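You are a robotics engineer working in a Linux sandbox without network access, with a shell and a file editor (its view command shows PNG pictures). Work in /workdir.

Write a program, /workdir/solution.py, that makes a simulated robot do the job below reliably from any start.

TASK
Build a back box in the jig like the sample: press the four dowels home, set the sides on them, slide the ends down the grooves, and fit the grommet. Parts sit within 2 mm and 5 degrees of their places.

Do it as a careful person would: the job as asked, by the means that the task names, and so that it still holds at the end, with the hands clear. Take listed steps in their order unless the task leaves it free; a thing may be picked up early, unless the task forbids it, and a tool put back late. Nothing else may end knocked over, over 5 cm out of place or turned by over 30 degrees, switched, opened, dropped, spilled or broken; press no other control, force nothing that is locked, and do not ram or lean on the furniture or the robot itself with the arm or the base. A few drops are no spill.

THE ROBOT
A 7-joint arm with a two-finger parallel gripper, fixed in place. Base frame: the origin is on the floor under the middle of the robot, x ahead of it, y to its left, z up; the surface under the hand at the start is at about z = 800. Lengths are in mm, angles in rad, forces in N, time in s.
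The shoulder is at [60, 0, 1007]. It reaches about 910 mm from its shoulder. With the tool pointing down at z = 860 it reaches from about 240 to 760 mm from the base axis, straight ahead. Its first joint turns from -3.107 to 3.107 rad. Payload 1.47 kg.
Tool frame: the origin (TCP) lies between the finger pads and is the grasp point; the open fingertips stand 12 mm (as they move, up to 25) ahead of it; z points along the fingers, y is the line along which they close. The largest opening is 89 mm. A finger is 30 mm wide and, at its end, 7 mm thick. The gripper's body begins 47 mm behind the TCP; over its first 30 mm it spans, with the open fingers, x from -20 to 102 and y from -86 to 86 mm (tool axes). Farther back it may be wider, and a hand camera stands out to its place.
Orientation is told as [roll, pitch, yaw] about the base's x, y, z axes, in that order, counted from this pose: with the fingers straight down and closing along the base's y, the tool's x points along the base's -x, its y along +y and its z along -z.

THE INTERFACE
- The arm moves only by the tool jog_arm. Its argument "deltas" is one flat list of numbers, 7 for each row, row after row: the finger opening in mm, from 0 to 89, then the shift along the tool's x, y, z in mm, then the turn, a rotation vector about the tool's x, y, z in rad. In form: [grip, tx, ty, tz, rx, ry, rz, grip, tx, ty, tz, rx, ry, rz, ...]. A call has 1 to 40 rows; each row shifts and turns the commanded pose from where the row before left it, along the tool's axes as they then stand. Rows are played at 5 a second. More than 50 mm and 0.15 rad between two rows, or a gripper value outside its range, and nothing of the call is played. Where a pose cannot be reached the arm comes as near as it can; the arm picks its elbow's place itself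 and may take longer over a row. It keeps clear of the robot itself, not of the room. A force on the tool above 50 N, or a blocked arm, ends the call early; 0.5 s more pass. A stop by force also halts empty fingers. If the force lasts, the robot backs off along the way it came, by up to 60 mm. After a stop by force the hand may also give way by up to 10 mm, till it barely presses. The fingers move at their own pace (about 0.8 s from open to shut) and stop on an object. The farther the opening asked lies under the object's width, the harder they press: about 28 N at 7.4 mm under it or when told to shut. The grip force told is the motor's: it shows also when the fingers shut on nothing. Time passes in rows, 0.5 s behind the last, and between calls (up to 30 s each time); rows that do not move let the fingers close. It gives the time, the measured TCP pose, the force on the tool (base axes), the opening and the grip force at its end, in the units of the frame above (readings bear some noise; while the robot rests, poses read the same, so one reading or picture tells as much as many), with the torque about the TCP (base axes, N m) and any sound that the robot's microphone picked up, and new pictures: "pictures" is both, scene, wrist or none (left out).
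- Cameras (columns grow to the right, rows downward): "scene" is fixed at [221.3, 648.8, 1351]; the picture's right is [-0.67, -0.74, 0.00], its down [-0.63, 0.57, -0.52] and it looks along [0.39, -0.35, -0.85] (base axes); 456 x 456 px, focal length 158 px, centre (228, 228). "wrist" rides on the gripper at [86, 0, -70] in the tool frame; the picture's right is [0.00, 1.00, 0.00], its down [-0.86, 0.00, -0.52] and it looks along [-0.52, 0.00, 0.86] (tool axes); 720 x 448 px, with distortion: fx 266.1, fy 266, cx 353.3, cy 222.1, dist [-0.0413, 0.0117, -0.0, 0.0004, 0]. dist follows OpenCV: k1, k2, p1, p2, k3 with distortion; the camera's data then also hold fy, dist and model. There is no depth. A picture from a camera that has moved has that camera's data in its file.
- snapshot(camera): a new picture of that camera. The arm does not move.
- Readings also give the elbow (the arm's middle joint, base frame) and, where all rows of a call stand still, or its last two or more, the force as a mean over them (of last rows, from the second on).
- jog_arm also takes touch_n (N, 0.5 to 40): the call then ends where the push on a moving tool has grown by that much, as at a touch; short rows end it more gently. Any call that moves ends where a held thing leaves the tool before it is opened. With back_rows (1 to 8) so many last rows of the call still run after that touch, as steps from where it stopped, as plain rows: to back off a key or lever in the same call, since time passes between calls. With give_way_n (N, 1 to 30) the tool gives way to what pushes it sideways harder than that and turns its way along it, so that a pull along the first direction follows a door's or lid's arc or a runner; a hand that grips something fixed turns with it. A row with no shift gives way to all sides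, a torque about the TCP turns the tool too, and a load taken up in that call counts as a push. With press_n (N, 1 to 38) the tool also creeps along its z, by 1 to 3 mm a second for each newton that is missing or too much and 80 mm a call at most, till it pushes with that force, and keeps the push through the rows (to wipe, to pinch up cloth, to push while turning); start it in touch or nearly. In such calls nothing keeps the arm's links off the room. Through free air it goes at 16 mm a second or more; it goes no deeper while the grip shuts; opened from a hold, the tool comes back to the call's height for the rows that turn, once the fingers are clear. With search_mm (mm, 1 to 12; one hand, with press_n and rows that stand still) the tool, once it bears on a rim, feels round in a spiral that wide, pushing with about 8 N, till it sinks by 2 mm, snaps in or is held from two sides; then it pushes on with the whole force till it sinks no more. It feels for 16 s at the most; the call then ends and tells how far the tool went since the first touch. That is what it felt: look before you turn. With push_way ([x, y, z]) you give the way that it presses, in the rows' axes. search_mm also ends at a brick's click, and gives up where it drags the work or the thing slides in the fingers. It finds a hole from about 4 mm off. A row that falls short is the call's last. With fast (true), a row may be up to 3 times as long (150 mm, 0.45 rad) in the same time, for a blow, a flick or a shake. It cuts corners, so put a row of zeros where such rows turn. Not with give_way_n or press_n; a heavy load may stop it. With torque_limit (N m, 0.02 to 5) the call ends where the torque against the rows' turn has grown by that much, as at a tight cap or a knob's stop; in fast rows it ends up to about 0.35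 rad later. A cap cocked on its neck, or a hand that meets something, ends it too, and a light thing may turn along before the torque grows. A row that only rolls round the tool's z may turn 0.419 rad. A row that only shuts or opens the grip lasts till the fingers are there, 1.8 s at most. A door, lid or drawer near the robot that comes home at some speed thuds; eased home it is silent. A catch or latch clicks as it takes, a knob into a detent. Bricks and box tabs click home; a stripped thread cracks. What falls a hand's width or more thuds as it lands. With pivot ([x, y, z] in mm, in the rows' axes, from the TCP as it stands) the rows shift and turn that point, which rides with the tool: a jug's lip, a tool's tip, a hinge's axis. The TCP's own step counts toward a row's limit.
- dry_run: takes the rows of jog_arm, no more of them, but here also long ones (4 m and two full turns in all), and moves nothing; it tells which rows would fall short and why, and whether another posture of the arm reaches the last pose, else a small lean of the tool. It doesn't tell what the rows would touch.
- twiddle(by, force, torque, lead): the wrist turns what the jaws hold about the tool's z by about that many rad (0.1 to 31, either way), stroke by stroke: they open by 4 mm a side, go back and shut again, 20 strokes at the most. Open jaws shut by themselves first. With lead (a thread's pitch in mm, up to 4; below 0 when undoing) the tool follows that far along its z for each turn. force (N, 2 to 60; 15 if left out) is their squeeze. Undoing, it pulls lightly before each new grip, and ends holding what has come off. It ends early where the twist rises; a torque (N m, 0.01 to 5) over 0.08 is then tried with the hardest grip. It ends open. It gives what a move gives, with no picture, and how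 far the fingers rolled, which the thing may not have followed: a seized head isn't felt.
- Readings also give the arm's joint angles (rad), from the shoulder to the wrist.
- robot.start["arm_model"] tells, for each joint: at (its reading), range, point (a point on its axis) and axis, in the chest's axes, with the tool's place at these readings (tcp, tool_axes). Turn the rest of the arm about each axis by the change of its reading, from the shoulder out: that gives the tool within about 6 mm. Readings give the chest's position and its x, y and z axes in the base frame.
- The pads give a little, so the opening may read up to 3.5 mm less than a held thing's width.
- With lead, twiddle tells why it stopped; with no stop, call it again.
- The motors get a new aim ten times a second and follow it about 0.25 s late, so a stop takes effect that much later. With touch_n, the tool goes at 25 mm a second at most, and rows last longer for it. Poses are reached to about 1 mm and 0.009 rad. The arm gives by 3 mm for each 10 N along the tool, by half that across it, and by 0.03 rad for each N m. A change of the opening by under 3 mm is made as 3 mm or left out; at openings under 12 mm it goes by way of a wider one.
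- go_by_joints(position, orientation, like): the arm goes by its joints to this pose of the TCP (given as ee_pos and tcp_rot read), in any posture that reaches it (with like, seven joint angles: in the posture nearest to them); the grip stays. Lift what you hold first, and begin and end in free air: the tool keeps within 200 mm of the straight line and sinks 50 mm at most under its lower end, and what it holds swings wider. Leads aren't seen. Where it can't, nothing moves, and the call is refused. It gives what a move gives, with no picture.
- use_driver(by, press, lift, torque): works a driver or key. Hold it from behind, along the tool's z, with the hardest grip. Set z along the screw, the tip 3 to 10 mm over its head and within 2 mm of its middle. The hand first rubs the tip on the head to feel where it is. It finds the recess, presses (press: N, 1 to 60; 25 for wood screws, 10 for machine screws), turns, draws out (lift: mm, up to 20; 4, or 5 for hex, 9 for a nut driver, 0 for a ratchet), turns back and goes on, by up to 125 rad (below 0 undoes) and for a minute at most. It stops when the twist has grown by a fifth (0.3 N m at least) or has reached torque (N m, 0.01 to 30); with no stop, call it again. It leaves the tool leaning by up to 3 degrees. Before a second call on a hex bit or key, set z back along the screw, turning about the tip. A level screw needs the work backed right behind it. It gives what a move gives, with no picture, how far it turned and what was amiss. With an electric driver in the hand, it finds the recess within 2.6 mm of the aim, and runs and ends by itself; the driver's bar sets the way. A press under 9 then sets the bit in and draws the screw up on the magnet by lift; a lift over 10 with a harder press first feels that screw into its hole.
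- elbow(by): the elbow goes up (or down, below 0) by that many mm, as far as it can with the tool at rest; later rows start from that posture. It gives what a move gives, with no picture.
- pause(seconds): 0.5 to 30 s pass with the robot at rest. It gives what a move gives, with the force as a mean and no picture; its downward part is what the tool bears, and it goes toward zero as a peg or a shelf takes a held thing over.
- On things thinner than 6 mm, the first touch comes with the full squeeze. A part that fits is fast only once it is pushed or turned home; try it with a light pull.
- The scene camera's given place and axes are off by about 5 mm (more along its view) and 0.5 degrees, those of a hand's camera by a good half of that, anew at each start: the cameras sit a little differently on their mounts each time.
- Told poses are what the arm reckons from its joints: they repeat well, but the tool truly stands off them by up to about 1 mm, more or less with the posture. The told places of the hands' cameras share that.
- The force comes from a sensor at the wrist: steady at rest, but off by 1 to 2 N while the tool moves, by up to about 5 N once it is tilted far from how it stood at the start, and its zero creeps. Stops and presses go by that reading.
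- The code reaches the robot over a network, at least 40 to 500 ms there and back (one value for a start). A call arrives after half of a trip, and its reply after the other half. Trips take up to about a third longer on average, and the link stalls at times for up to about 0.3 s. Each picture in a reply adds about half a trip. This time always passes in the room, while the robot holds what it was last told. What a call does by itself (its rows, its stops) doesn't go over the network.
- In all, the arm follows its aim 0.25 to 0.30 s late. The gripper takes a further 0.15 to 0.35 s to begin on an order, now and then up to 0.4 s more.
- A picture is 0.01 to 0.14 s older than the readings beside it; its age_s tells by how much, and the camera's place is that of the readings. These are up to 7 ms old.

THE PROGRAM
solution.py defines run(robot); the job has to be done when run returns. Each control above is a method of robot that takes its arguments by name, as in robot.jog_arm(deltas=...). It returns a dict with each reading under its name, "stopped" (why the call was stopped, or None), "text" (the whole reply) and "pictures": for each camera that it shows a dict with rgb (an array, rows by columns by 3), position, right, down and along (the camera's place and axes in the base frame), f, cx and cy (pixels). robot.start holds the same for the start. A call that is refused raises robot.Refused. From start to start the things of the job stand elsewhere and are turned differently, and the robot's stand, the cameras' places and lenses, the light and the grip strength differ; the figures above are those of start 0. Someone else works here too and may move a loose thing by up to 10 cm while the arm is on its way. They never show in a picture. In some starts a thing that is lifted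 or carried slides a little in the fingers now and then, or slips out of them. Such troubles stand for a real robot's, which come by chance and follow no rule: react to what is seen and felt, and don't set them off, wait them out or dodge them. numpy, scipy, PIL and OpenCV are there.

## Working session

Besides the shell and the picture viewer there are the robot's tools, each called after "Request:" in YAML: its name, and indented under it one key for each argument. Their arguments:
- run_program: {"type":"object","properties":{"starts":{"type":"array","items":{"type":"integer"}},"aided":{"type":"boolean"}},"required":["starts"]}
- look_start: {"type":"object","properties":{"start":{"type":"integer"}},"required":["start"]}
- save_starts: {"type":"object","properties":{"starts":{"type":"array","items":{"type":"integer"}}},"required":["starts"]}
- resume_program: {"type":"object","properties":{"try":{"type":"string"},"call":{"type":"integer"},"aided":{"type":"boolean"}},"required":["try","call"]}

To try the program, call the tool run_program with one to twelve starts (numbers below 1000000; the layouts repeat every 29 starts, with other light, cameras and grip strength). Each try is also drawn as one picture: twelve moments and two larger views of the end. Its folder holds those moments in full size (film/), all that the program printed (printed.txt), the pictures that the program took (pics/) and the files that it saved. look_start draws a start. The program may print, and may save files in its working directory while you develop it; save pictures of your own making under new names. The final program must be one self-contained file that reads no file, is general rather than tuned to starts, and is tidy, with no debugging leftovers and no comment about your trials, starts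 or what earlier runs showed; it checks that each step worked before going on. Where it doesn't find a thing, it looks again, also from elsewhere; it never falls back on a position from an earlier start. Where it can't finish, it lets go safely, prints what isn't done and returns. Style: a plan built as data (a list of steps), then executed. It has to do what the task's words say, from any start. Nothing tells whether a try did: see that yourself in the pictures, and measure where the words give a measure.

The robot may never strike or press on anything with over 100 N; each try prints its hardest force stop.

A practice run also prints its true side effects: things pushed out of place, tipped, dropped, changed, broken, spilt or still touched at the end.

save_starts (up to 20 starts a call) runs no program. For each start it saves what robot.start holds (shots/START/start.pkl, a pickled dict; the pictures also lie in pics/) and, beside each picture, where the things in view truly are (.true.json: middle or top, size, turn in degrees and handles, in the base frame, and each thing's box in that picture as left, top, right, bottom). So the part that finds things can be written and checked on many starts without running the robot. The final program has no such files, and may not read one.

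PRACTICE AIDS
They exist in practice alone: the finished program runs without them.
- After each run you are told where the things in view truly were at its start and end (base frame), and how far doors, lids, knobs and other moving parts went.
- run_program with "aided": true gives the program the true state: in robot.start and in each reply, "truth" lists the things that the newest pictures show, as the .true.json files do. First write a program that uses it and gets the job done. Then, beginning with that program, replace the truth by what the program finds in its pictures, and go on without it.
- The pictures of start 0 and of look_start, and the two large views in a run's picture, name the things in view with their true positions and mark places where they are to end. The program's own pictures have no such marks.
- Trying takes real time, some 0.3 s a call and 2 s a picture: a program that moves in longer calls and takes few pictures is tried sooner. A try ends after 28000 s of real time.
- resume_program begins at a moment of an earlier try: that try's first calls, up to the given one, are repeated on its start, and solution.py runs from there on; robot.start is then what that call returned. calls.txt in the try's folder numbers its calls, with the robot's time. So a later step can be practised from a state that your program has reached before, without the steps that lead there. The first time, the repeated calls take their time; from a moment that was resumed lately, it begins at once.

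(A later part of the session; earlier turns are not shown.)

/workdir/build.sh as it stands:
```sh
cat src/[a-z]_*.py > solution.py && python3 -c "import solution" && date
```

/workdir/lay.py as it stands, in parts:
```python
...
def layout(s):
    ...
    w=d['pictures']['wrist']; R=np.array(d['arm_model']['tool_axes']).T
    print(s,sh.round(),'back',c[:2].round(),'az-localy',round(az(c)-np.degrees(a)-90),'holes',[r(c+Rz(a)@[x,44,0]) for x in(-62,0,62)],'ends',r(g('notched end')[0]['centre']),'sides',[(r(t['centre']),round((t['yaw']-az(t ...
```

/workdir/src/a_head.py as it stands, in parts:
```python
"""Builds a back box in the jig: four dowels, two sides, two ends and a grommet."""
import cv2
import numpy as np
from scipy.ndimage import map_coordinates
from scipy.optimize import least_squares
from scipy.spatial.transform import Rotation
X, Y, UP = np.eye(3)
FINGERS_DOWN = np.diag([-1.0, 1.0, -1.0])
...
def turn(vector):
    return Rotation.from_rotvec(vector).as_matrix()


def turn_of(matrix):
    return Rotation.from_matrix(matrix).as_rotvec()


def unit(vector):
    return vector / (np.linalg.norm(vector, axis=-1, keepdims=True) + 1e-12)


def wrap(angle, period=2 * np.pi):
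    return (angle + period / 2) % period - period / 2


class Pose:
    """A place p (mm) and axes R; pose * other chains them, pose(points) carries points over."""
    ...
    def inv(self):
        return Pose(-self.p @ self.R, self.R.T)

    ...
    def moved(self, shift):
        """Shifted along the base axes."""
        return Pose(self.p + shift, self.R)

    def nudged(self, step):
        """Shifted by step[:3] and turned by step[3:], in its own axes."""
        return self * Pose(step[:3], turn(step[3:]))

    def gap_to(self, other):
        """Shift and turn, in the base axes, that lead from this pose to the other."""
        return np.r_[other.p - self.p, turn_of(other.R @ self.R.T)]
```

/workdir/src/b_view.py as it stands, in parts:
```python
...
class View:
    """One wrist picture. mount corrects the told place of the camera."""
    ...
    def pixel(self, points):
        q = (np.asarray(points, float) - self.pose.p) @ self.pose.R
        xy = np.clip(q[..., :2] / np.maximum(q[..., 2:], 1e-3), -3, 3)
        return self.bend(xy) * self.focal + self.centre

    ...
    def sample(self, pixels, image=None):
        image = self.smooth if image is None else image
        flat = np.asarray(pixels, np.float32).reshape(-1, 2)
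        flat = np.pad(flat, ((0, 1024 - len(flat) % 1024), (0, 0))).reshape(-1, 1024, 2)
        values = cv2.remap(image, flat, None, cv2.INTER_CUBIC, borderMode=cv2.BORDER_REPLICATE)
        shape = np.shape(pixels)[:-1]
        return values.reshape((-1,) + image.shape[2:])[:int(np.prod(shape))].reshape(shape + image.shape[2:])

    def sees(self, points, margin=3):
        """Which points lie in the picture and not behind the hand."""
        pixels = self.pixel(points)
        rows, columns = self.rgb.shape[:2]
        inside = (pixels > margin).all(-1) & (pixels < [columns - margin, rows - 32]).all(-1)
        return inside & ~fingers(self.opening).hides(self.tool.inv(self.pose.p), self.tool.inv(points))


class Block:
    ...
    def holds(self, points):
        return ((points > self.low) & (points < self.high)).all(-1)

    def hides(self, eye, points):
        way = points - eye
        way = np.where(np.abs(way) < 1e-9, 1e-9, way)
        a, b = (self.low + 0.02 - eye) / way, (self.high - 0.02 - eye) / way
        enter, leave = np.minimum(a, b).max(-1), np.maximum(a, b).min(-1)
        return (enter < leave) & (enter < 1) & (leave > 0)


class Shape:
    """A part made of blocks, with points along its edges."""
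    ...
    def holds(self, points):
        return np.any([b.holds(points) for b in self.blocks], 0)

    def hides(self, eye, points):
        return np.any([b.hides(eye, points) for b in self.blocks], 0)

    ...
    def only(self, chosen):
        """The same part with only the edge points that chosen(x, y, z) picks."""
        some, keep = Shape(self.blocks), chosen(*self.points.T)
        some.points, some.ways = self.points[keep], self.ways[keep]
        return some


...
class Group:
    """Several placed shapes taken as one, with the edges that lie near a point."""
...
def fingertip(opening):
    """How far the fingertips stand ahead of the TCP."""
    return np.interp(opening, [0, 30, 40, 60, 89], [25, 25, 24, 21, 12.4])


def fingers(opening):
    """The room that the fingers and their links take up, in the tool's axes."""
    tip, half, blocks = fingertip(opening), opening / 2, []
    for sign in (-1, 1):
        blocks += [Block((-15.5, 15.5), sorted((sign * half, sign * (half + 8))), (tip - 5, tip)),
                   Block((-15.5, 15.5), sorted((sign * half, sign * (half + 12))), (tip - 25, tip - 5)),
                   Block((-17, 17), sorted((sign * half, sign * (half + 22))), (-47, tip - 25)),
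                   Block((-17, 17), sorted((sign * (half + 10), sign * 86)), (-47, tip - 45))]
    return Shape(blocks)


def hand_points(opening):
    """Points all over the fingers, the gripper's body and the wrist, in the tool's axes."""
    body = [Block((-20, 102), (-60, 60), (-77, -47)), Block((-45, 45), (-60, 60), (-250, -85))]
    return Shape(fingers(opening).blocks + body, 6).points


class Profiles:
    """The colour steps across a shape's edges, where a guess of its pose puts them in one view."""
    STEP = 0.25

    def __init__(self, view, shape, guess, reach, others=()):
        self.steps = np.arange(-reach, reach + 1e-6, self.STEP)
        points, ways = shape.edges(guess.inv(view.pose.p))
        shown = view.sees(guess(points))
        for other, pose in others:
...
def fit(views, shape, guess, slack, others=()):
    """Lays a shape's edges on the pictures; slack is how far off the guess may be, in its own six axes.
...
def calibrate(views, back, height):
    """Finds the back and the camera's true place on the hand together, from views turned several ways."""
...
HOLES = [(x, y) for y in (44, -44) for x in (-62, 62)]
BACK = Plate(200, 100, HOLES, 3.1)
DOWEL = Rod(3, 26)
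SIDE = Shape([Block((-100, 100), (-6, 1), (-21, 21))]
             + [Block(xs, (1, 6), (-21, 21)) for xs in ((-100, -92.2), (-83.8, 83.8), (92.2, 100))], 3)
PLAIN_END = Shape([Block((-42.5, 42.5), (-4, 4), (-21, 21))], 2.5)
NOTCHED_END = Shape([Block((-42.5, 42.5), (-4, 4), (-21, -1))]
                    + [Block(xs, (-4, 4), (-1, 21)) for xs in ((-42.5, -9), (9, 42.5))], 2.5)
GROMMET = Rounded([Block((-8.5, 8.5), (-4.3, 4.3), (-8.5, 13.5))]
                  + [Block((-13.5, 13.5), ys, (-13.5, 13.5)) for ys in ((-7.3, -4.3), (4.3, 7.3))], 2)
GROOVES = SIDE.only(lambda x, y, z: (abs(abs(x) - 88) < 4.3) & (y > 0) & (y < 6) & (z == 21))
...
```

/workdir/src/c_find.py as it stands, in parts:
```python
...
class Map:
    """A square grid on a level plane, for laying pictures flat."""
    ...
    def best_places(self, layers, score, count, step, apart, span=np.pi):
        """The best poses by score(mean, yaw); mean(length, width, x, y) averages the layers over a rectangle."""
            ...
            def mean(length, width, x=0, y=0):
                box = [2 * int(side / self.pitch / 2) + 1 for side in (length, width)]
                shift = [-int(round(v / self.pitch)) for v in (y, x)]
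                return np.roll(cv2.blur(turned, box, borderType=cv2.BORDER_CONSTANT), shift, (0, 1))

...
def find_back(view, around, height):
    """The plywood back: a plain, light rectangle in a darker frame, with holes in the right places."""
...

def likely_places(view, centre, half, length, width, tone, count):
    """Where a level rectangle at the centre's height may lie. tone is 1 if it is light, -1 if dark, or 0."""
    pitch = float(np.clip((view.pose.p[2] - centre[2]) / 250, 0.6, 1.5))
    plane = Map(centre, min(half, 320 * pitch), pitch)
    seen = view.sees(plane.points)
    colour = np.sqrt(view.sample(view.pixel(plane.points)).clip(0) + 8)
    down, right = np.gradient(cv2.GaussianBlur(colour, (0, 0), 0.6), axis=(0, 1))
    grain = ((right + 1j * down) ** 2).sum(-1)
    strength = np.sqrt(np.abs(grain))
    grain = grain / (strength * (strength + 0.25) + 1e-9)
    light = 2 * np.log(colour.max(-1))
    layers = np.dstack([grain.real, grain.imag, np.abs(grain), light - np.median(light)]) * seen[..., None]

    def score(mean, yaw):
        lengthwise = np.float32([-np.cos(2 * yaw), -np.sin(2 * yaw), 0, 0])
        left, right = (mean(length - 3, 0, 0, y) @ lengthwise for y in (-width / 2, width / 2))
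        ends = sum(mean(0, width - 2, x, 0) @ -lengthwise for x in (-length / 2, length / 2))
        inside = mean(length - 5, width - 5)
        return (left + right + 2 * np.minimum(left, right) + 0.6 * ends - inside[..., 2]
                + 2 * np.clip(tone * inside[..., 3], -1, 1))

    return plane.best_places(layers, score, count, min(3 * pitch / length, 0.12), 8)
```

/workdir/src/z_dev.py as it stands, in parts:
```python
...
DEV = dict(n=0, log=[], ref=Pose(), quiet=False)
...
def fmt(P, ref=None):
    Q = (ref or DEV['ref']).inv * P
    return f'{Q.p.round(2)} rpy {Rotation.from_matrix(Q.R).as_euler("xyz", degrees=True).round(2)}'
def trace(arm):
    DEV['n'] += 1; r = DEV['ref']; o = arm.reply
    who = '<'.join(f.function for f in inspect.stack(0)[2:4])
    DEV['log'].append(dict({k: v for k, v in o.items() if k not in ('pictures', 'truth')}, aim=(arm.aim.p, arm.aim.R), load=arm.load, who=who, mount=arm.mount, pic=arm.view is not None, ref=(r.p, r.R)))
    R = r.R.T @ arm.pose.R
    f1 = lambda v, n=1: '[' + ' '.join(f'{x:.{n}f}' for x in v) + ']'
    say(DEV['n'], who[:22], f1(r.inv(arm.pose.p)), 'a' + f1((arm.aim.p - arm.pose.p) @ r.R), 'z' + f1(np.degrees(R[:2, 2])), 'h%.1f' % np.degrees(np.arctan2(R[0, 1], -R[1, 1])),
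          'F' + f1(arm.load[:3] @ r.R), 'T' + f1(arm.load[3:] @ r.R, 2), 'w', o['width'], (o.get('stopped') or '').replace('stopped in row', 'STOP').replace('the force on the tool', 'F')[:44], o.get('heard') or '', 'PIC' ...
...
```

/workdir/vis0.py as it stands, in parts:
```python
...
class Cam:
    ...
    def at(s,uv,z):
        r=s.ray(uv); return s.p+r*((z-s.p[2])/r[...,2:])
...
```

View /workdir/v/a.png

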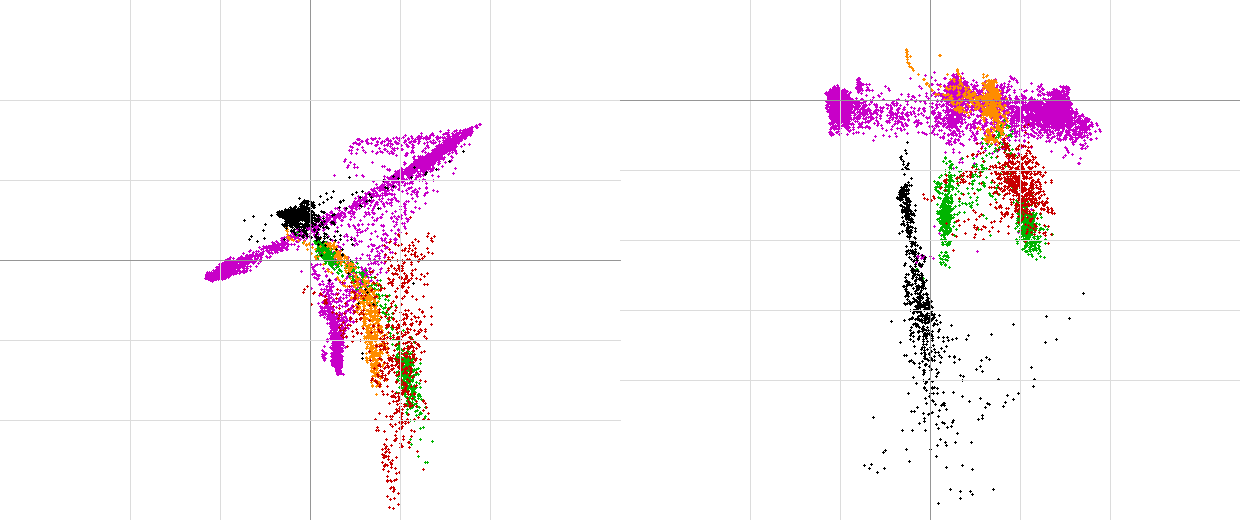

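```bash
cd /workdir && python3 - <<'E'
s=open('src/c_find.py').read()
a=s.index('def likely_places')
s=s[:a]+'''class Paint:
    """A range of colours, as logarithms of red to green, blue to green and brightness, against the plywood's."""

    def __init__(self, red, blue, light):
        self.range = Block(red, blue, light)

    def covers(self, colours, plywood):
        red, green, blue = logs = np.moveaxis(np.log((colours.clip(0) + 3) / (plywood + 3)), -1, 0)
        return self.range.holds(np.stack([red - green, blue - green, logs.max(0)], -1))


STAINED = Paint((0.2, 0.8), (-3, 0.08), (-3, 1))
RUBBER = Paint((-0.25, 0.15), (0.05, 0.5), (-5, -0.45))
BEECH = Paint((-0.1, 0.12), (-0.25, 0.15), (-0.6, 1))


def likely_places(view, centre, half, length, width, painted, count):
    """Where a level rectangle at the centre's height may lie, by its edges and its colour."""
    pitch = float(np.clip((view.pose.p[2] - centre[2]) / 250, 0.6, 1.5))
    plane = Map(centre, min(half, 320 * pitch), pitch)
    colour = view.sample(view.pixel(plane.points))
    down, right = np.gradient(cv2.GaussianBlur(np.sqrt(colour.clip(0) + 8), (0, 0), 0.6), axis=(0, 1))
    grain = ((right + 1j * down) ** 2).sum(-1)
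    strength = np.sqrt(np.abs(grain))
    grain = grain / (strength * (strength + 0.25) + 1e-9)
    layers = np.dstack([grain.real, grain.imag, np.abs(grain), painted(cv2.blur(colour, (3, 3)))])

    def score(mean, yaw):
        lengthwise = np.float32([-np.cos(2 * yaw), -np.sin(2 * yaw), 0, 0])
        one, other = (mean(length - 3, 0, 0, y) @ lengthwise for y in (-width / 2, width / 2))
        ends = sum(mean(0, width - 2, x, 0) @ -lengthwise for x in (-length / 2, length / 2))
        beyond = sum(mean(6, width - 5, x, 0)[..., 3] for x in (-length / 2 - 16, length / 2 + 16))
        inside = mean(length - 5, width - 5)
        return one + other + 2 * np.minimum(one, other) + 0.6 * (ends - beyond) - inside[..., 2] + 1.5 * inside[..., 3]

    found = plane.best_places(layers * view.sees(plane.points)[..., None], score, count, min(3 * pitch / length, 0.12), 8)
    return [pose for _, pose in found]


def painted_share(views, shape, pose, painted, others):
    """How much of a shape, where it is in sight, has the right colour."""
    points = pose(np.random.default_rng(0).uniform(-0.6, 0.6, (80, 3)) * shape.high * (1 + 0.5 * (shape.high > 30)))
    hits = []
    for view in views:
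        shown = view.sees(points)
        for other, place in others:
            shown &= ~other.hides(place.inv(view.pose.p), place.inv(points))
        hits += list(painted(view.sample(view.pixel(points)))[shown])
    return np.sum(hits) / max(len(hits), 20)
'''
open('src/c_find.py','w').write(s)
E
cat > src/d_arm.py <<'E'


# ---------------------------------------------------------------- the arm

class Trouble(Exception):
    """A step did not go as it should."""


def upright_tool(point, heading, lean=0.0):
    """Tool axes at a point: fingers down, the camera toward heading; lean tips the fingers that way."""
    return Pose(point, turn(heading * UP) @ turn(-lean * Y) @ np.diag([1.0, -1.0, -1.0]))


class Arm:
    """Moves the tool to poses, keeps track of the commanded one, and allows for the arm's give."""
    JOINT_STIFFNESS = np.array([3100, 1170, 820, 1250, 320, 285, 1e4])  # N m per rad
    GIVE_ALONG, GIVE_ROUND = 0.36, 0.015  # mm per N, rad per N m
    REACH = 642  # shoulder to wrist, with the elbow still a little bent

    def __init__(self, robot):
        self.robot, self.model = robot, robot.start["arm_model"]
        self.joint_points = np.array(self.model["point"]) + robot.start["chest position"]
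        self.shoulder = self.joint_points[0]
        self.mount, self.zero = np.zeros(6), np.zeros(6)
        self.tips = np.array([0, 0, fingertip(0)])
        self.opening = 89
        self.read(robot.start)
        self.aim = self.pose

    def read(self, reply):
        self.reply = reply
        self.pose = Pose(reply["ee_pos"], Rotation.from_euler("xyz", reply["tcp_rot"]).as_matrix() @ FINGERS_DOWN)
        self.width = reply["width"]
        self.raw = np.r_[reply.get("mean force", reply["contact_force"]), reply["torque"]]
        self.snapped = any(word in str(reply.get("heard")) for word in ("snap", "click"))
        picture = (reply.get("pictures") or {}).get("wrist")
        self.view = View(picture, self.pose, self.width, self.mount) if picture else None

    @property
    def load(self):
        """Force and torque on the tool."""
        return self.raw - self.zero

    def tare(self):
        self.zero = self.raw.copy()

    def tips_at(self, point, heading, lean=0.0):
        return upright_tool(point, heading, lean) * Pose(-self.tips)

    def move(self, *goals, step=40, look=False, touch=None):
        """Goes through the goals in straight lines and comes to rest. Returns whether a touch ended the move."""
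        rows, ends = [], [self.aim]
        for goal in goals:
            last = ends[-1]
            gap = last.gap_to(goal)
            count = max(1, int(np.ceil(max(np.linalg.norm(gap[:3]) / step, np.linalg.norm(gap[3:]) / 0.12))))
            for share in np.arange(1, count + 1) / count:
                ends.append(Pose(last.p + share * gap[:3], turn(share * gap[3:]) @ last.R))
                row = ends[-2].inv * ends[-1]
                rows.append([self.opening, *row.p, *turn_of(row.R)])
        rows += [[self.opening] + [0] * 6] * (0 if touch else 3 if look else 2)
        for first in range(0, len(rows), 40):
            options = {"touch_n": touch} if touch else {}
            if look and first + 40 >= len(rows):
                options["pictures"] = "wrist"
            self.read(self.robot.jog_arm(deltas=[float(v) for row in rows[first:first + 40] for v in row], **options))
            stopped = self.reply.get("stopped")
            if stopped and touch and "as was asked" in stopped:
                way = unit(ends[-1].p - ends[0].p)
                self.aim = self.aim.moved(way * (way @ (self.pose.p - self.aim.p)))
                trace(self)  #dev
                return True
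            if stopped:
                self.aim = self.pose
                trace(self)  #dev
                raise Trouble(stopped)
            self.aim = ends[min(first + 40, len(ends) - 1)]
            trace(self)  #dev
        return False

    def rise(self, height, **options):
        return self.move(self.aim.moved(height * UP), **options)

    def grip(self, opening, **options):
        self.opening = opening
        self.move(**options)

    def outward(self, point):
        return np.arctan2(*(point - self.shoulder)[1::-1])

    def bearing(self, pose):
        """Where the camera stands round the tool, counted from outward; the wrist can't pass half a turn."""
        return wrap(np.arctan2(pose.R[0, 1], -pose.R[1, 1]) - self.outward(pose.p))

    def way_to(self, goal, count):
        """Poses on the straight way to the goal, turning the way round that the wrist allows."""
        start = self.aim
        swing = self.bearing(goal) - self.bearing(start) + wrap(self.outward(goal.p) - self.outward(start.p))
        rest = turn_of(turn(-swing * UP) @ goal.R @ start.R.T)
        return [Pose(start.p + (goal.p - start.p) * t, turn(swing * t * UP) @ turn(rest * t) @ start.R)
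                for t in np.linspace(0, 1, count + 1)]

    def travel(self, goal, height, **options):
        """To the goal, keeping at that height or above on the way."""
        way = [pose.moved(UP * max(0, height - pose.p[2])) for pose in self.way_to(goal, 3)]
        self.move(way[0], *way, goal, **options)
        gap = self.aim.gap_to(self.pose)
        if np.linalg.norm(gap[:3]) + 100 * np.linalg.norm(gap[3:]) > 4:
            self.aim = self.pose
            self.move(goal, **options)
        else:
            self.aim = Pose(self.aim.p + 0.4 * gap[:3], turn(0.4 * gap[3:]) @ self.aim.R)

    def reaches(self, pose):
        hand = pose(0, 0, -247)
        inward = self.shoulder - hand
        wrist = hand + 76 * unit(inward - (inward @ pose.R[:, 2]) * pose.R[:, 2])
        return np.linalg.norm(wrist - self.shoulder) < self.REACH

    def within_reach(self, pose, pivot, headroom=0, axis=None):
        """The pose, tipped outward about the pivot no more than the arm's reach calls for, and that angle."""
        level = turn(self.outward(pose.p) * UP) @ -Y
        axis = level if axis is None else axis * np.copysign(1, axis @ level)
        for angle in np.arange(0, 0.7, 0.01):
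            tipped = pose.turned(angle * axis, pivot)
            if self.reaches(tipped.moved(headroom * UP)):
                break
        return tipped, angle

    def settle(self, goal, point, within=0.4, tries=2):
        """Brings a point of the tool over its place at the goal, as closely as the motors allow."""
        if np.abs(self.aim.gap_to(goal) * [1, 1, 1, 300, 300, 300]).max() > 1.5:
            self.move(goal, step=6)
        for _ in range(tries):
            gap = (goal(point) - self.pose(point)) * [1, 1, 0]
            if np.abs(gap).max() < within:
                break
            self.move(self.aim.moved(gap))

    def compliance(self):
        """How the tool gives (mm, rad) for a force and torque on it, in this posture."""
        chain, columns = Pose(), []
        changes = np.array(self.reply["joint angles"]) - self.model["at"]
        for axis, point, change in zip(np.array(self.model["axis"]), self.joint_points, changes):
            columns.append(np.r_[np.cross(chain.R @ axis, self.pose.p - chain(point)) / 1000, chain.R @ axis])
            chain = chain * Pose().turned(axis * change, point)
        jacobian = np.array(columns).T
        give = jacobian / self.JOINT_STIFFNESS @ jacobian.T
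        give[:3] *= 1000
        give[:3, :3] += self.GIVE_ALONG * np.outer(self.pose.R[:, 2], self.pose.R[:, 2])
        give[3:, 3:] += self.GIVE_ROUND * np.eye(3)
        return give

    def bear(self, goal, force, point):
        """Aims so that the tool stands plumb over the goal, at its present height, pushing down at point."""
        lever = goal.R @ point / 1000
        wanted = np.r_[force * UP, np.cross(lever, force * UP)]
        off = self.aim.gap_to(self.pose) + self.compliance() @ (wanted - self.load)
        self.move(Pose(np.r_[goal.p[:2], self.pose.p[2]] - off[:3], turn(-off[3:]) @ goal.R), step=4)

    def press(self, goal, force, point):
        """Pushes straight down, harder and harder, until the force or the goal is reached or something snaps."""
        for _ in range(20):
            self.bear(goal, min(max(self.load[2], 0) + 5, force + 1), point)
            if np.linalg.norm(self.load[:2]) > 1.5:
                goal = Pose((*self.pose.p[:2], goal.p[2]), goal.R)
            if self.snapped or self.load[2] > force - 1.5 or self.pose.p[2] < goal.p[2]:
                break
        return goal

    def ease(self, goal, point, stride=12):
        """Takes the push off, without dragging sideways."""
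        for _ in range(8):
            if self.load[2] < 1.4:
                break
            self.bear(goal, max(self.load[2] - stride, 0), point)
E
python3 - <<'E'
s=open('/workdir/src/a_head.py').read()
s=s.replace('''    def nudged(self''','''    def turned(self, vector, pivot):
        """Turned about a point, in the base axes."""
        matrix = turn(vector)
        return Pose(pivot + matrix @ (self.p - pivot), matrix @ self.R)

    def nudged(self''').replace("import cv2\n","from dataclasses import dataclass, replace\nfrom itertools import product\n\nimport cv2\n").replace("from scipy.ndimage import map_coordinates\n","")
open('/workdir/src/a_head.py','w').write(s)
E
cat > src/f_job.py <<'E'


# ---------------------------------------------------------------- the job
# Places are given from the middle of the back's top face: x along it, y away from the dowel holder, z up.

@dataclass(eq=False)
class Part:
    name: str
    shape: Shape
    paint: Paint
    place: Pose  # where it belongs in the box
    store: Pose  # its slot in the holder or rack; None for a loose part
    pinch: float  # the height of the fingertips on it, from its middle
    entry: float  # how far above its place it first meets its seat
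    at: Pose = None  # where it was last seen (base frame)
    done: bool = False

    @property
    def size(self):
        return self.shape.high - self.shape.low


ACROSS = np.pi / 2
PARTS = [Part(f"dowel {i + 1}", DOWEL, BEECH, Pose((x, y, 5), yaw=ACROSS), Pose((slot, -125, 1), yaw=ACROSS), 2, 8)
         for i, ((x, y), slot) in enumerate(zip(HOLES, (-45, 45, -15, 15)))] + [
    Part("far side", SIDE, STAINED, Pose((0, 44, 21), yaw=np.pi), None, 1, 18),
    Part("near side", SIDE, STAINED, Pose((0, -44, 21)), None, 1, 18),
    Part("plain end", PLAIN_END, STAINED, Pose((-88, 0, 21), yaw=ACROSS), Pose((181, -15, 9), yaw=ACROSS), -7, 42),
    Part("notched end", NOTCHED_END, STAINED, Pose((88, 0, 21), yaw=ACROSS), Pose((229, -15, 9), yaw=ACROSS), -9, 42),
    Part("grommet", GROMMET, RUBBER, Pose((88, 0, 28.5), yaw=ACROSS), None, -2, 27)]

TABLE = -16
FIXTURES = [Shape([Block(*spans)]) for spans in (
    ((-100, 100), (-50, 50), (TABLE, 0)),  # the back
    ((-116, 116), (-66, 66), (TABLE, -3)),  # the jig
    ((-60, 60), (-140, -110), (TABLE, -4)),  # the dowel holder
    ((160, 250), (-70, 40), (TABLE, -6)),  # the rack
    ((126, 326), (119, 219), (TABLE, 36)))]  # the sample
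CARTONS = Shape([Block((-600, 126), (120, 600), (TABLE, 50))])
LOOKOUTS = [(-330, -30), (-130, -30), (70, -10), (250, -30)]
FINGERTIPS = Shape([Block((-15, 15), (-6.25, 6.25), (10, 25))], 1).only(lambda x, y, z: (x == 15) & (abs(y) == 6.25))
CAMERA, SIGHT = np.array([86, 0, -70]), np.array([-0.42, 0, 0.91])


def spiral(along, across, pitch):
    """Level offsets, about a pitch apart, on widening rings within an ellipse."""
    offsets, rings = [np.zeros(3)], int(round(along / pitch))
    for share in np.arange(1, rings + 1) / rings:
        angles = np.linspace(0, 2 * np.pi, 2 * int(np.ceil(1.5 * share * (along + across) / pitch)), endpoint=False)
        offsets += [np.array([share * along * np.sin(a), share ** 0.5 * across * np.cos(a), 0]) for a in angles]
    return offsets


class Job:
    def __init__(self, robot):
        self.arm = Arm(robot)
        self.parts = {part.name: replace(part) for part in PARTS}
        self.back = self.plywood = None
        self.held = None  # the pose of the part in the fingers, in the tool's axes

    # ---- getting about

    @property
    def ahead(self):
        return self.back.yaw + ACROSS

    def things(self, but=None):
        return ([(shape, self.back) for shape in FIXTURES]
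                + [(part.shape, part.at) for part in self.parts.values() if part.at and part is not but])

    @staticmethod
    def overlap(points, things, margin):
        """How far the points would have to rise to pass over the things that they come near."""
        rise = -100.0
        for shape, pose in things:
            frame = Pose(pose.p, yaw=pose.yaw)
            corners = (frame.inv * pose)(list(product(*zip(shape.low, shape.high))))
            local, low, high = frame.inv(points), corners.min(0), corners.max(0)
            near = ((local > low - margin) & (local < high + margin))[:, :2].all(1)
            rise = np.max(high[2] - local[near, 2], initial=rise)
        return rise

    def go(self, goal, part=None, **options):
        """Takes the hand, and the part if it holds one, over everything on the way to the goal."""
        arm, points = self.arm, hand_points(max(self.arm.opening, self.arm.width))
        if part:
            points = np.vstack([points, self.held(part.shape.points)])
        things = self.things(part) + [(CARTONS, self.back)]
        height = max(pose.p[2] + self.overlap(pose(points), things, 12) for pose in arm.way_to(goal, 24)) + 9
        if not part:
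            height = max(height, self.back.p[2] + 50 + fingertip(min(arm.opening, arm.width)))
        arm.travel(goal, height, step=20 if part else 40, **options)

    def look_at(self, point, distance, heading, lean=0.0):
        arm = self.arm
        goal, _ = arm.within_reach(upright_tool(point, heading, lean) * Pose(-CAMERA - distance * SIGHT), point)
        if self.back:
            self.go(goal, look=True)
        else:
            arm.travel(goal, 0, look=True)
        return arm.view

    # ---- looking

    def find_jig(self):
        """Finds the back, feels its height, and learns from it how the camera and the fingers sit."""
        arm, height = self.arm, 800 - TABLE
        first, back = arm.outward(arm.pose.p), find_back(arm.view, arm.pose.p, height)
        spots = [(swing, radius) for radius in (600, 430) for swing in (0, 0.6, -0.6, 1.2, -1.2, 1.8, -1.8)]
        for swing, radius in spots:
            if back:
                point = back.p
                back = find_back(self.look_at(point, 260, arm.outward(point), 0.2), point, point[2])
                if back:
                    break
            point = arm.shoulder * [1, 1, 0] + turn((first + swing) * UP) @ (radius, 0, height)
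            back = find_back(self.look_at(point, 380, first + swing, 0.3), point, height)
        else:
            raise Trouble("the plywood back was not found")
        square = arm.outward(back.p) - ACROSS
        self.back = Pose(back.p, yaw=square + wrap(back.yaw - square, np.pi))
        DEV["ref"] = self.back  #dev
        views = [self.look_at(self.back(x, y, 0), distance, self.ahead + swing) for x, y, distance, swing in (
            (10, -30, 200, 0), (-20, -25, 155, ACROSS), (20, -25, 155, -ACROSS), (-10, -10, 145, 0))]
        arm.opening = 0
        spot = self.back(0, -20, 0)
        self.go(arm.within_reach(arm.tips_at(spot, self.ahead), spot, 25)[0].moved(25 * UP), look=True)
        closed = arm.view
        if not arm.rise(-45, step=1.5, touch=2):
            raise Trouble("the back was not felt where it was seen")
        found = calibrate(views, self.back, min(arm.pose(arm.tips + x * X)[2] for x in (-15, 15)))
        if not found:
            raise Trouble("the back could not be measured")
        self.back, arm.mount = found
        DEV["ref"] = self.back  #dev
        closed.pose = closed.told.nudged(arm.mount)
        tips, share = fit([closed], FINGERTIPS, closed.tool, (0, 2.5, 0, 0, 0, 0))
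        arm.tips[1] = closed.tool.inv(tips.p)[1]
        face = self.back([(x, y, 0) for x in range(-80, 81, 10) for y in range(-30, 31, 10)])
        self.plywood = np.median(views[0].sample(views[0].pixel(face[views[0].sees(face)])), 0)
        note("tips", arm.tips, share, "plywood", self.plywood)  #dev
        for part in self.parts.values():
            part.at = part.store and self.back * part.store

    def match(self, part, views, guess, slack):
        """Fits the part near a guess. Returns its pose and how well edges and colour then agree, 0 to 1."""
        others = self.things(part)
        pose, share = fit(views, part.shape, guess, slack, others)
        if part.shape is SIDE:
            shares = [fit(views, GROOVES, pose * Pose(yaw=yaw), (1, 0.5, 0, 0, 0, 0), others)[1] for yaw in (0, np.pi)]
            DEV["grooves"] = np.round(shares, 2)  #dev
            if shares[1] > shares[0]:
                pose, share = fit(views, SIDE, pose * Pose(yaw=np.pi), np.minimum(slack, (1, 1, 1, .01, .01, .01)), others)
        colour = painted_share(views, part.shape, pose, self.painted(part), others)
        note("match", part.name, fmt(pose), share, colour, DEV["grooves"] if part.shape is SIDE else "")  #dev
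        return pose, share * min(1, 0.4 + colour)

    def painted(self, part):
        return lambda colours: part.paint.covers(colours, self.plywood)

    def sightings(self, part, views, spots, half):
        """Where the pictures show a part of this kind that is not yet accounted for, the clearest first."""
        length, width, height = part.size
        found = []
        for view, spot in zip(views, spots):
            level = (*spot[:2], self.back.p[2] + TABLE + height)
            for top in likely_places(view, level, half, length, width, self.painted(part), 5):
                guess = top.moved(-height / 2 * UP)
                if self.overlap(guess(0.7 * part.shape.points), self.things(part), 0) < 1:
                    near = sorted(views, key=lambda v: np.linalg.norm(v.pose.p - guess.p))[:2]
                    found.append(self.match(part, near, guess, (4, 3, 0, 0, 0, 4 / length)))
        kept = []
        for pose, likeness in sorted(found, key=lambda f: -f[1]):
            if likeness > 0.55 and self.overlap(pose(part.shape.points), [(part.shape, p) for p in kept], 8) < 0:
                kept.append(pose)
        return kept

    def scan_table(self, shift=0):
        self.arm.opening = 89
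        spots = [self.back(x + shift, y + shift, TABLE) for x, y in LOOKOUTS]
        return [self.look_at(spot, 330, self.ahead, 0.35) for spot in spots], spots

    def find_loose_parts(self):
        views, spots = self.scan_table()
        for shape in (SIDE, GROMMET):
            parts = [part for part in self.parts.values() if part.shape is shape]
            poses = self.sightings(parts[0], views, spots, 280)[:len(parts)]
            for part, pose in zip(parts, sorted(poses, key=lambda p: np.linalg.norm(p.p - self.back.p))):
                part.at = pose
                note("FOUND", part.name, fmt(pose))  #dev

    def search(self, part, last):
        """Looks for a part round the point where it was last, then over the whole table."""
        part.at, self.arm.opening = None, 89
        for shift in (None, 0, -50, 50):
            if shift is not None:
                poses = self.sightings(part, *self.scan_table(shift), 280)
            elif last is not None:
                spot = np.r_[last[:2], self.back.p[2] + TABLE]
                views = [self.look_at(spot + self.back.R @ (x, 0, 0), 200 + part.size[0] / 2, self.ahead, 0.35) for x in (-40, 40)]
                poses = self.sightings(part, views, [spot] * 2, 130 + part.size[0] / 2)
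            else:
                continue
            for pose in poses[:3]:
                view = self.look_at(pose.p, 170, self.arm.outward(pose.p), 0.2)
                pose, likeness = self.match(part, [view], pose, (3, 3, 0, 0, 0, 3 / part.size[0]))
                if likeness > 0.6:
                    part.at = pose
                    return
            if part.store: break  #dev
        raise Trouble(f"the {part.name} was not found")

    # ---- picking

    def places(self, part, back=None):
        """The poses in which the part sits right in the box."""
        yaws = (0,) if part.shape in (SIDE, DOWEL) else (0, np.pi)
        return [(back or self.back) * part.place * Pose(yaw=yaw) for yaw in yaws]

    def tool_for(self, part, pose, grip, headroom):
        """The tool pose for the part at that pose, rolled about the part's foot if out of reach, and the roll."""
        return self.arm.within_reach(pose * grip, pose(0, 0, part.shape.low[2]), headroom, pose.R[:, 0])

    def strain(self, tool, roll):
        return 30 * roll + 5 * max(0, abs(self.arm.bearing(tool)) - 1.9) ** 2 + 0.05 * abs(self.arm.bearing(tool))

    def choose_grip(self, part):
        """The tool pose on the part that has room, and that the arm reaches best both there and in the box."""
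        arm, options = self.arm, []
        points, things = hand_points(part.size[1] + 10), self.things(part)
        offsets = {SIDE: (0, -20, 20, -45, 45), GROMMET: (0, -7, 7, -14, 14)}.get(part.shape, (0,))
        for heading, lean, offset in product((0, np.pi), np.arange(-0.4, 0.55, 0.04), offsets):
            grip = arm.tips_at((offset, 0, part.pinch), heading, lean)
            tool, roll = self.tool_for(part, part.at, grip, 60)
            cost = self.strain(tool, roll / 3) + abs(lean) + 3 * abs(offset) / part.size[0]
            cost += min(self.strain(*self.tool_for(part, place, grip, part.entry + 12)) for place in self.places(part))
            options.append((cost, tool))
        best = (np.inf, None)
        for cost, tool in sorted(options, key=lambda option: option[0]):
            if cost > best[0]:
                break
            cost += sum(np.clip(self.overlap(tool(points), things, margin) + 1, 0, 3) for margin in (-2, 0, 2))
            best = min(best, (cost, tool), key=lambda option: option[0])
        note("grip", fmt(best[1] * Pose(arm.tips), part.at), best[0])  #dev
        return best[1]

    def pick(self, part):
        arm = self.arm
        slack = (3, 3, 0, 0, 0, 0 if part.shape is DOWEL else 3 / part.size[0])
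        above = part.shape.high[2] - part.pinch + 20
        tool = self.choose_grip(part)
        for _ in range(5):
            arm.opening = part.size[1] + 10
            self.go(tool.moved(above * UP), look=True)
            pose, likeness = self.match(part, [arm.view], part.at, slack)
            if likeness > 0.55:
                part.at = pose
            else:
                self.search(part, part.at.p)
            tool = self.choose_grip(part)
            if np.abs(arm.aim.gap_to(tool.moved(above * UP)) * [1, 1, 1, 50, 50, 50]).max() < 6:
                break
        else:
            raise Trouble(f"the {part.name} could not be made out")
        views = [arm.view]
        arm.settle(tool.moved((above - 12) * UP), arm.tips, tries=0)
        arm.tare()
        if arm.rise(12 - above, step=4, touch=3):
            raise Trouble(f"the fingers met something on their way round the {part.name}")
        arm.settle(tool, arm.tips, within=0.7, tries=1)
        arm.move(look=True)
        pose, likeness = self.match(part, views + [arm.view], part.at, np.multiply(slack, 0.5))
        arm.grip(0, look=True)
        self.held = arm.pose.inv * pose
        square = self.held.R[:, 1] * np.sign(self.held.R[1, 1])
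        self.held = self.held.turned(np.cross(square, Y), arm.tips)
        self.held.p[1] = arm.tips[1]
        self.check_hold(part)
        if part.store and np.linalg.norm(arm.load[:2]) > 1.5:
            arm.bear(arm.pose, 0, arm.tips)
        arm.rise(12, step=4)

    def check_hold(self, part):
        if abs(self.arm.width - part.size[1]) > 2.5:
            raise Trouble(f"the {part.name} is not in the fingers")

    # ---- fitting

    def bring(self, part):
        """Carries the part over its seat and measures both. Returns the tool pose that would put it home."""
        arm = self.arm

        def goal(back):
            entries = [self.tool_for(part, place.moved(part.entry * UP), self.held.inv, 12)
                       for place in self.places(part, back)]
            tool, roll = min(entries, key=lambda entry: self.strain(*entry))
            return tool.moved(-part.entry * UP), roll

        self.go(goal(self.back)[0].moved((part.entry + 11) * UP), part, look=True)
        self.check_hold(part)
        views, spin = [arm.view], 0 if part.shape is DOWEL else 1 / part.size[0]
        same, kept = fit(views, part.shape, arm.pose * self.held, (0, 1, 0, 0, 0, spin))
        slid, share = fit(views, part.shape, same, (6, 0, 6, 0, 0.12, 0))
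        note("in hand", fmt(same, arm.pose * self.held), kept, "slid", fmt(slid, same), share)  #dev
        pose = slid if share > kept + 0.1 else same
        self.held = arm.pose.inv * pose
        members = [(BACK, Pose())] + [(p.shape, p.place) for p in self.parts.values() if p.done]
        seat = Group(members, part.place.p, part.size[0] / 2 + 25)
        back, share = fit(views, seat, self.back, (1.5, 1.5, 0, 0, 0, 0), [(part.shape, pose)])
        note("seat", fmt(back), share)  #dev
        arm.tare()
        return goal(back if share > 0.6 else self.back)

    def stand_in_hole(self, part, goal):
        """Sets a dowel in the mouth of its hole, where it gives under a push as it would not on the rim."""
        arm, foot = self.arm, self.held(0, 0, part.shape.low[2])
        for offset in spiral(3, 2.5, 1.8):
            spot = goal.moved(self.back.R @ part.place.R @ offset)
            arm.settle(spot.moved((part.entry + 3) * UP), foot)
            if not arm.rise(-12, step=1, touch=1.5):
                raise Trouble(f"the {part.name} met nothing")
            first = arm.pose.p[2]
            spot = arm.press(spot, 10, foot)
            sunk = first - arm.pose.p[2]
            note("sunk", sunk, "depth", -self.back.inv(arm.pose(foot))[2], "offset", (arm.pose(foot) - goal(foot)) @ self.back.R)  #dev
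            arm.ease(spot, foot)
            if sunk > 0.8:
                return
            arm.rise(3)
        raise Trouble(f"the {part.name} did not find its hole")

    def slide_in(self, part, goal, enough):
        """Lowers the part until it is within enough of its place, feeling round wherever it is caught."""
        arm, foot = self.arm, self.held(0, 0, part.shape.low[2])
        arm.settle(goal.moved((part.entry + 3) * UP), foot)
        for _ in range(4):
            arm.rise(goal.p[2] - 6 - arm.aim.p[2], step=2, touch=1.5)
            if arm.pose.p[2] < goal.p[2] + enough:
                note("height", arm.pose.p[2] - goal.p[2], "offset", (arm.pose(foot) - goal(foot)) @ self.back.R)  #dev
                return
            arm.bear(Pose(arm.pose.p, goal.R), 3, foot)
            middle = arm.aim
            for offset in spiral(3.2, 1.5, 0.8):
                arm.move(middle.moved(self.back.R @ part.place.R @ offset))
                if arm.load[2] < 1.2:
                    break
            else:
                break
        raise Trouble(f"the {part.name} did not find its way in")

    def insert(self, part):
        arm = self.arm
        goal, roll = self.bring(part)
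        if part.shape is DOWEL:
            self.stand_in_hole(part, goal)
        elif roll > 0.015:
            # At the end of its reach the arm holds a side aslant; it slides down once it is eased upright.
            self.slide_in(part, goal, part.entry - 1.2)
            arm.move(look=True)  #dev
            slant = (arm.pose * self.held).R[:, 2] * [1, 1, 0]
            arm.grip(part.size[1] + 4)
            arm.move(arm.aim.moved(-36 * slant), step=1)
            arm.move(look=True)  #dev
        else:
            self.slide_in(part, goal, 9)
        part.at, self.held = self.back * part.place, None
        arm.grip(part.size[1] + 10)
        arm.rise(part.shape.high[2] - part.pinch + 10, step=8, look=True)
        P, q = fit([arm.view], part.shape, part.at.moved(7.5 * UP * (part.shape is DOWEL)), (2, 2, 0 if part.shape is DOWEL else 3, .1, .1, 0), self.things(part)); note("released", fmt(P, part.at), q)  #dev

    def press_home(self, part):
        """Presses on the part's top with the shut fingertips, and feels that it then stands at its height."""
        arm = self.arm
        top = self.back(part.place(-25 * (part.shape is NOTCHED_END), 0, part.shape.high[2]))
        heading = self.ahead + ACROSS * (part.shape is GROMMET)
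        tool, _ = arm.within_reach(arm.tips_at(top, heading), top, 20)
        arm.grip(0)
        arm.travel(tool.moved(max(12, arm.aim.p[2] - tool.p[2]) * UP), 0)
        for pressed in range(4):
            arm.settle(tool.moved((arm.aim.p[2] - tool.p[2]) * UP), arm.tips, within=0.6, tries=1)
            arm.tare()
            if not arm.rise(tool.p[2] - 4 - arm.aim.p[2], step=1.5, touch=1.5):
                raise Trouble(f"the {part.name} is not on its seat")
            proud = arm.pose.p[2] - tool.p[2]
            note("proud", proud)  #dev
            if proud > 1.3 or not pressed:
                try:
                    spot = arm.press(tool.moved(-2 * UP), 43 if proud > 1.3 else 20, arm.tips)
                    arm.ease(spot, arm.tips, 12 if arm.pose.p[2] > tool.p[2] + 1 else 50)
                except Trouble:
                    arm.move()
            arm.rise(max(4, proud + 2 + tool.p[2] - arm.aim.p[2]), step=6)
            if proud < 1.3:
                return
        raise Trouble(f"the {part.name} stands {proud:.0f} mm too high")

    def back_off(self, part):
        """Gets clear after a trouble. A part that is still in the fingers stays there."""
        arm = self.arm
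        if self.held and abs(arm.width - part.size[1]) > 2.5:
            part.at, self.held = arm.pose * self.held, None
            arm.grip(arm.width + 10)
        arm.rise(25, step=5)

    def fit_part(self, name):
        part = self.parts[name]
        for attempt in range(3):
            try:
                if not self.held:
                    if attempt or not part.at:
                        self.search(part, part.at and part.at.p)
                    self.pick(part)
                self.insert(part)
                self.press_home(part)
                part.done = True
                return
            except Trouble as trouble:
                print(f"{name}: {trouble}")
                note("TROUBLE", trouble)  #dev
                if "not found" in str(trouble): part.at = None; return  #dev
                self.back_off(part)
        raise Trouble(f"the {name} could not be fitted")

    def inspect(self):
        self.arm.opening = 89
        views = [self.look_at(self.back(x, 0, 21), 190, self.ahead, 0.2) for x in (50, -50)]
        for part in list(self.parts.values())[4:]:
            pose, likeness = self.match(part, views, self.back * part.place, (2, 2, 2, 0.03, 0.03, 0.02))
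            note("final", fmt(pose, self.back * part.place), likeness)  #dev
E
cat > src/y_run.py <<'E'


PLAN = [(Job.find_jig,), (Job.find_loose_parts,), *[(Job.fit_part, part.name) for part in PARTS], (Job.inspect,)]


def run(robot):
    job = Job(robot)
    DEV["job"] = job  #dev
    try:
        for action, *details in PLAN:
            note("STEP", action.__name__, *details)  #dev
            action(job, *details)
    except Trouble as trouble:
        print("Not done:", trouble)
    finally:  #dev
        pickle.dump(DEV['log'], open('log.pkl', 'wb'))  #dev
E
python3 - <<'E'
s=open('/workdir/src/z_dev.py').read()
s=s.replace("ref=(r.p, r.R)))","ref=(r.p, r.R), opening=arm.opening, truth=o.get('truth') if arm.view else None, job=snapshot()))")
s+='''def snapshot():
    j = DEV.get('job'); P = lambda p: p and (p.p.tolist(), p.R.tolist())
    return j and dict(held=P(j.held), plywood=None if j.plywood is None else j.plywood.tolist(), tips=j.arm.tips.tolist(), parts={n: (P(p.at), p.done) for n, p in j.parts.items()})
'''
open('/workdir/src/z_dev.py','w').write(s)
E
sh build.sh; cat > t9.py <<'E'
from dev import *
from lay import layout
import time
note=lambda *a:None
class R: pass
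for s in range(29):
    r=R(); r.start=pickle.load(open(f'shots/{s}/start.pkl','rb')); job=Job(r); arm=job.arm
    c,a,g=layout(s); job.back=Pose(c+[0,0,5],yaw=a)
    for p in job.parts.values(): p.at=p.store and job.back*p.store
    S=sorted([Pose(t['centre'],yaw=np.radians(t['yaw'])) for t in g('grooved side')],key=lambda p:np.linalg.norm(p.p-c))
    job.parts['far side'].at,job.parts['near side'].at=S
    t=g('cable grommet')[0]; job.parts['grommet'].at=Pose(t['centre'],yaw=np.radians(t['yaw']+90))
    out=[]; t0=time.time()
    for p in job.parts.values():
        tool=job.choose_grip(p); G=p.at.inv*tool; z=G.R[:,2]
        ov=job.overlap(tool(hand_points(p.size[1]+10)),job.things(p),2)
        held=G.inv; sq=held.R[:,1]*np.sign(held.R[1,1]); held=held.turned(np.cross(sq,Y),arm.tips); held.p[1]=0
        t2,roll=min([job.tool_for(p,pl.moved(p.entry*UP),held.inv,12) for pl in job.places(p)],key=lambda e:job.strain(*e))
        d=lambda x:int(round(np.degrees(x)))
        o=[f'l{d(z[0])}'*(abs(z[0])>.01),f'r{d(z[1])}'*(abs(z[1])>.01),f'o{G(arm.tips)[0]:.0f}'*(abs(G(arm.tips)[0])>1),f'R{d(roll)}'*(roll>0),f'b{d(arm.bearing(tool))}'*(abs(arm.bearing(tool))>1.9),f'HIT{ov:.0f}'*(ov>-1)] if 0 else [k for k,c_ in ((f'l{d(z[0])}',abs(z[0])>.01),(f'r{d(z[1])}',abs(z[1])>.01),(f'o{G(arm.tips)[0]:.0f}',abs(G(arm.tips)[0])>1),(f'R{d(roll)}',roll>0),(f'b{d(arm.bearing(tool))}',abs(arm.bearing(tool))>1.9),(f'HIT{ov:.0f}',ov>-1)) if c_]
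        out.append(''.join(o) or '-'); p.at=job.back*p.place
    print(s,*out,'%.0fs'%(time.time()-t0))
E
python3 t9.py
```

```text
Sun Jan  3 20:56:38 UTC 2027
0 - - - - - - - - l-20HIT11 1s
1 - - - - - - - - l5 1s
2 - - - - - l-24 - - - 1s
3 l9 l9 - - l7R7 l-11r-10 l2 l2 l-2 2s
4 - - - - l9 - - - - 1s
5 l2 - - - - - - - l-26o7 2s
6 l14 l9 - - l24o-20R6 l-2 l7 - l-24HIT32 2s
7 - - - - - l9 - - - 1s
8 - l2 - - R1 - - - l28r-22o-14HIT33 2s
9 - - - - - l9 - - - 1s
10 - - - - - - - - - 1s
11 - - - - - - - - - 1s
12 - - - - - l7 - - - 1s
13 - - - - - - - - - 1s
14 - - - - - l-24 - - - 1s
15 - - - - - l26r-8 - - - 1s
16 l5 l5 - - R3 l5 - l2 - 2s
17 l5 l2 - - l20R1 - - - - 2s
18 - - - - - - - - - 1s
19 l5 - - - l2 l-7 - - - 2s
20 - - - - - - - - l-24o7 1s
21 l9 l5 - - l28R2 l-2 l2 - - 1s
22 l9 l7 - - l28R5 l18 l5 - - 2s
23 - - - - - l-14 - - - 1s
24 - - - - - - - - l14o14HIT-1 1s
25 - - - - - - - - - 1s
26 - - - - l2 l2 - - HIT42 2s
27 - - - - - - - - l-28HIT30 2s
28 - - - - - - - - l-14r20o14 2s
```

```bash
cd /workdir && python3 - <<'E'
s=open('src/b_view.py').read()
a=s.index('def fingers(opening)'); b=s.index('class Profiles')
s=s[:a]+'''def fingers(opening):
    """The room that the fingers and their links take up, in the tool's axes."""
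    tip, half = fingertip(opening), opening / 2
    stages = ((0, 5, 8), (5, 42, 13), (42, 50, 18), (50, 57, 26), (57, 64, 34), (64, 72, 44))
    return Shape([Block((-15.5, 15.5), sorted((sign * half, sign * (half + thickness))), (tip - end, tip - start))
                  for sign in (-1, 1) for start, end, thickness in stages])


def hand_points(opening):
    """Points all over the fingers, the gripper's body and the wrist, in the tool's axes."""
    body = [Block((-20, 102), (-half, half), (-77, -45)) for half in (28, 57, 86)]
    return Shape(fingers(opening).blocks + body + [Block((-45, 45), (-50, 50), (-250, -85))], 6).points


'''+s[b:]
open('src/b_view.py','w').write(s)
s=open('src/f_job.py').read()
s=s.replace('''        for heading, lean, offset in product((0, np.pi), np.arange(-0.4, 0.55, 0.04), offsets):
            grip = arm.tips_at((offset, 0, part.pinch), heading, lean)
            tool, roll = self.tool_for(part, part.at, grip, 60)
            cost = self.strain(tool, roll / 3) + abs(lean) + 3 * abs(offset) / part.size[0]
            cost += min(self.strain(*self.tool_for(part, place, grip, part.entry + 12)) for place in self.places(part))
            options.append((cost, tool))
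''','''        foot = part.at(0, 0, part.shape.low[2])
        for heading, lean, offset in product((0, np.pi), np.arange(-0.32, 0.5, 0.04), offsets):
            grip = arm.tips_at((offset, 0, part.pinch), heading, lean)
            cost = min(self.strain(*self.tool_for(part, place, grip, part.entry + 12)) for place in self.places(part))
            cost += abs(lean) + 3 * lean ** 2 + 2 * abs(offset) / part.size[0]
            for slant in (0,) if part.store else (0, -0.14, 0.14):
                tool, roll = self.tool_for(part, part.at.turned(slant * part.at.R[:, 0], foot), grip, 60)
                options.append((cost + self.strain(tool, (roll + abs(slant)) / 3), tool))
''')
open('src/f_job.py','w').write(s)
E
sh build.sh; python3 t9.py | grep -v "^[0-9]* - - - - - - - - - "
```

```text
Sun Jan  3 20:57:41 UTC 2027
1 - - - - - - - - l5 1s
2 - - - - - l-20o20 - - - 2s
3 l9 l9 - - l7R7 l-2r-11 l2 l2 l-2 2s
4 - - - - l9 - - - - 2s
5 l2 - - - - - - - l-14HIT-1 2s
6 l14 l9 - - l14o-20R7 l-2 l7 - l-24HIT18 3s
7 - - - - - l9 - - - 2s
8 - l2 - - R1 - - - l16r-17o-14HIT13 3s
9 - - - - - l9 - - - 2s
12 - - - - - l7 - - - 2s
14 - - - - - l-16r3 - - - 2s
15 - - - - - l9r-11o-45 - - - 2s
16 l5 l5 - - R3 l5 - l2 - 3s
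17 l5 l2 - - l9R1 - - - - 2s
19 l5 - - - l2 l-7 - - - 2s
20 - - - - - - - - l-14 1s
21 l9 l5 - - l20R2 l-2 l2 - - 2s
22 l9 l7 - - l16R5 l16 l5 - - 2s
23 - - - - - l-14 - - - 2s
24 - - - - - - - - o7 1s
26 - - - - l2 l2 - - l-2r8o14HIT-0 4s
27 - - - - - - - - l-14r11o7 3s
28 - - - - - - - - l-18r21o7HIT11 3s
```

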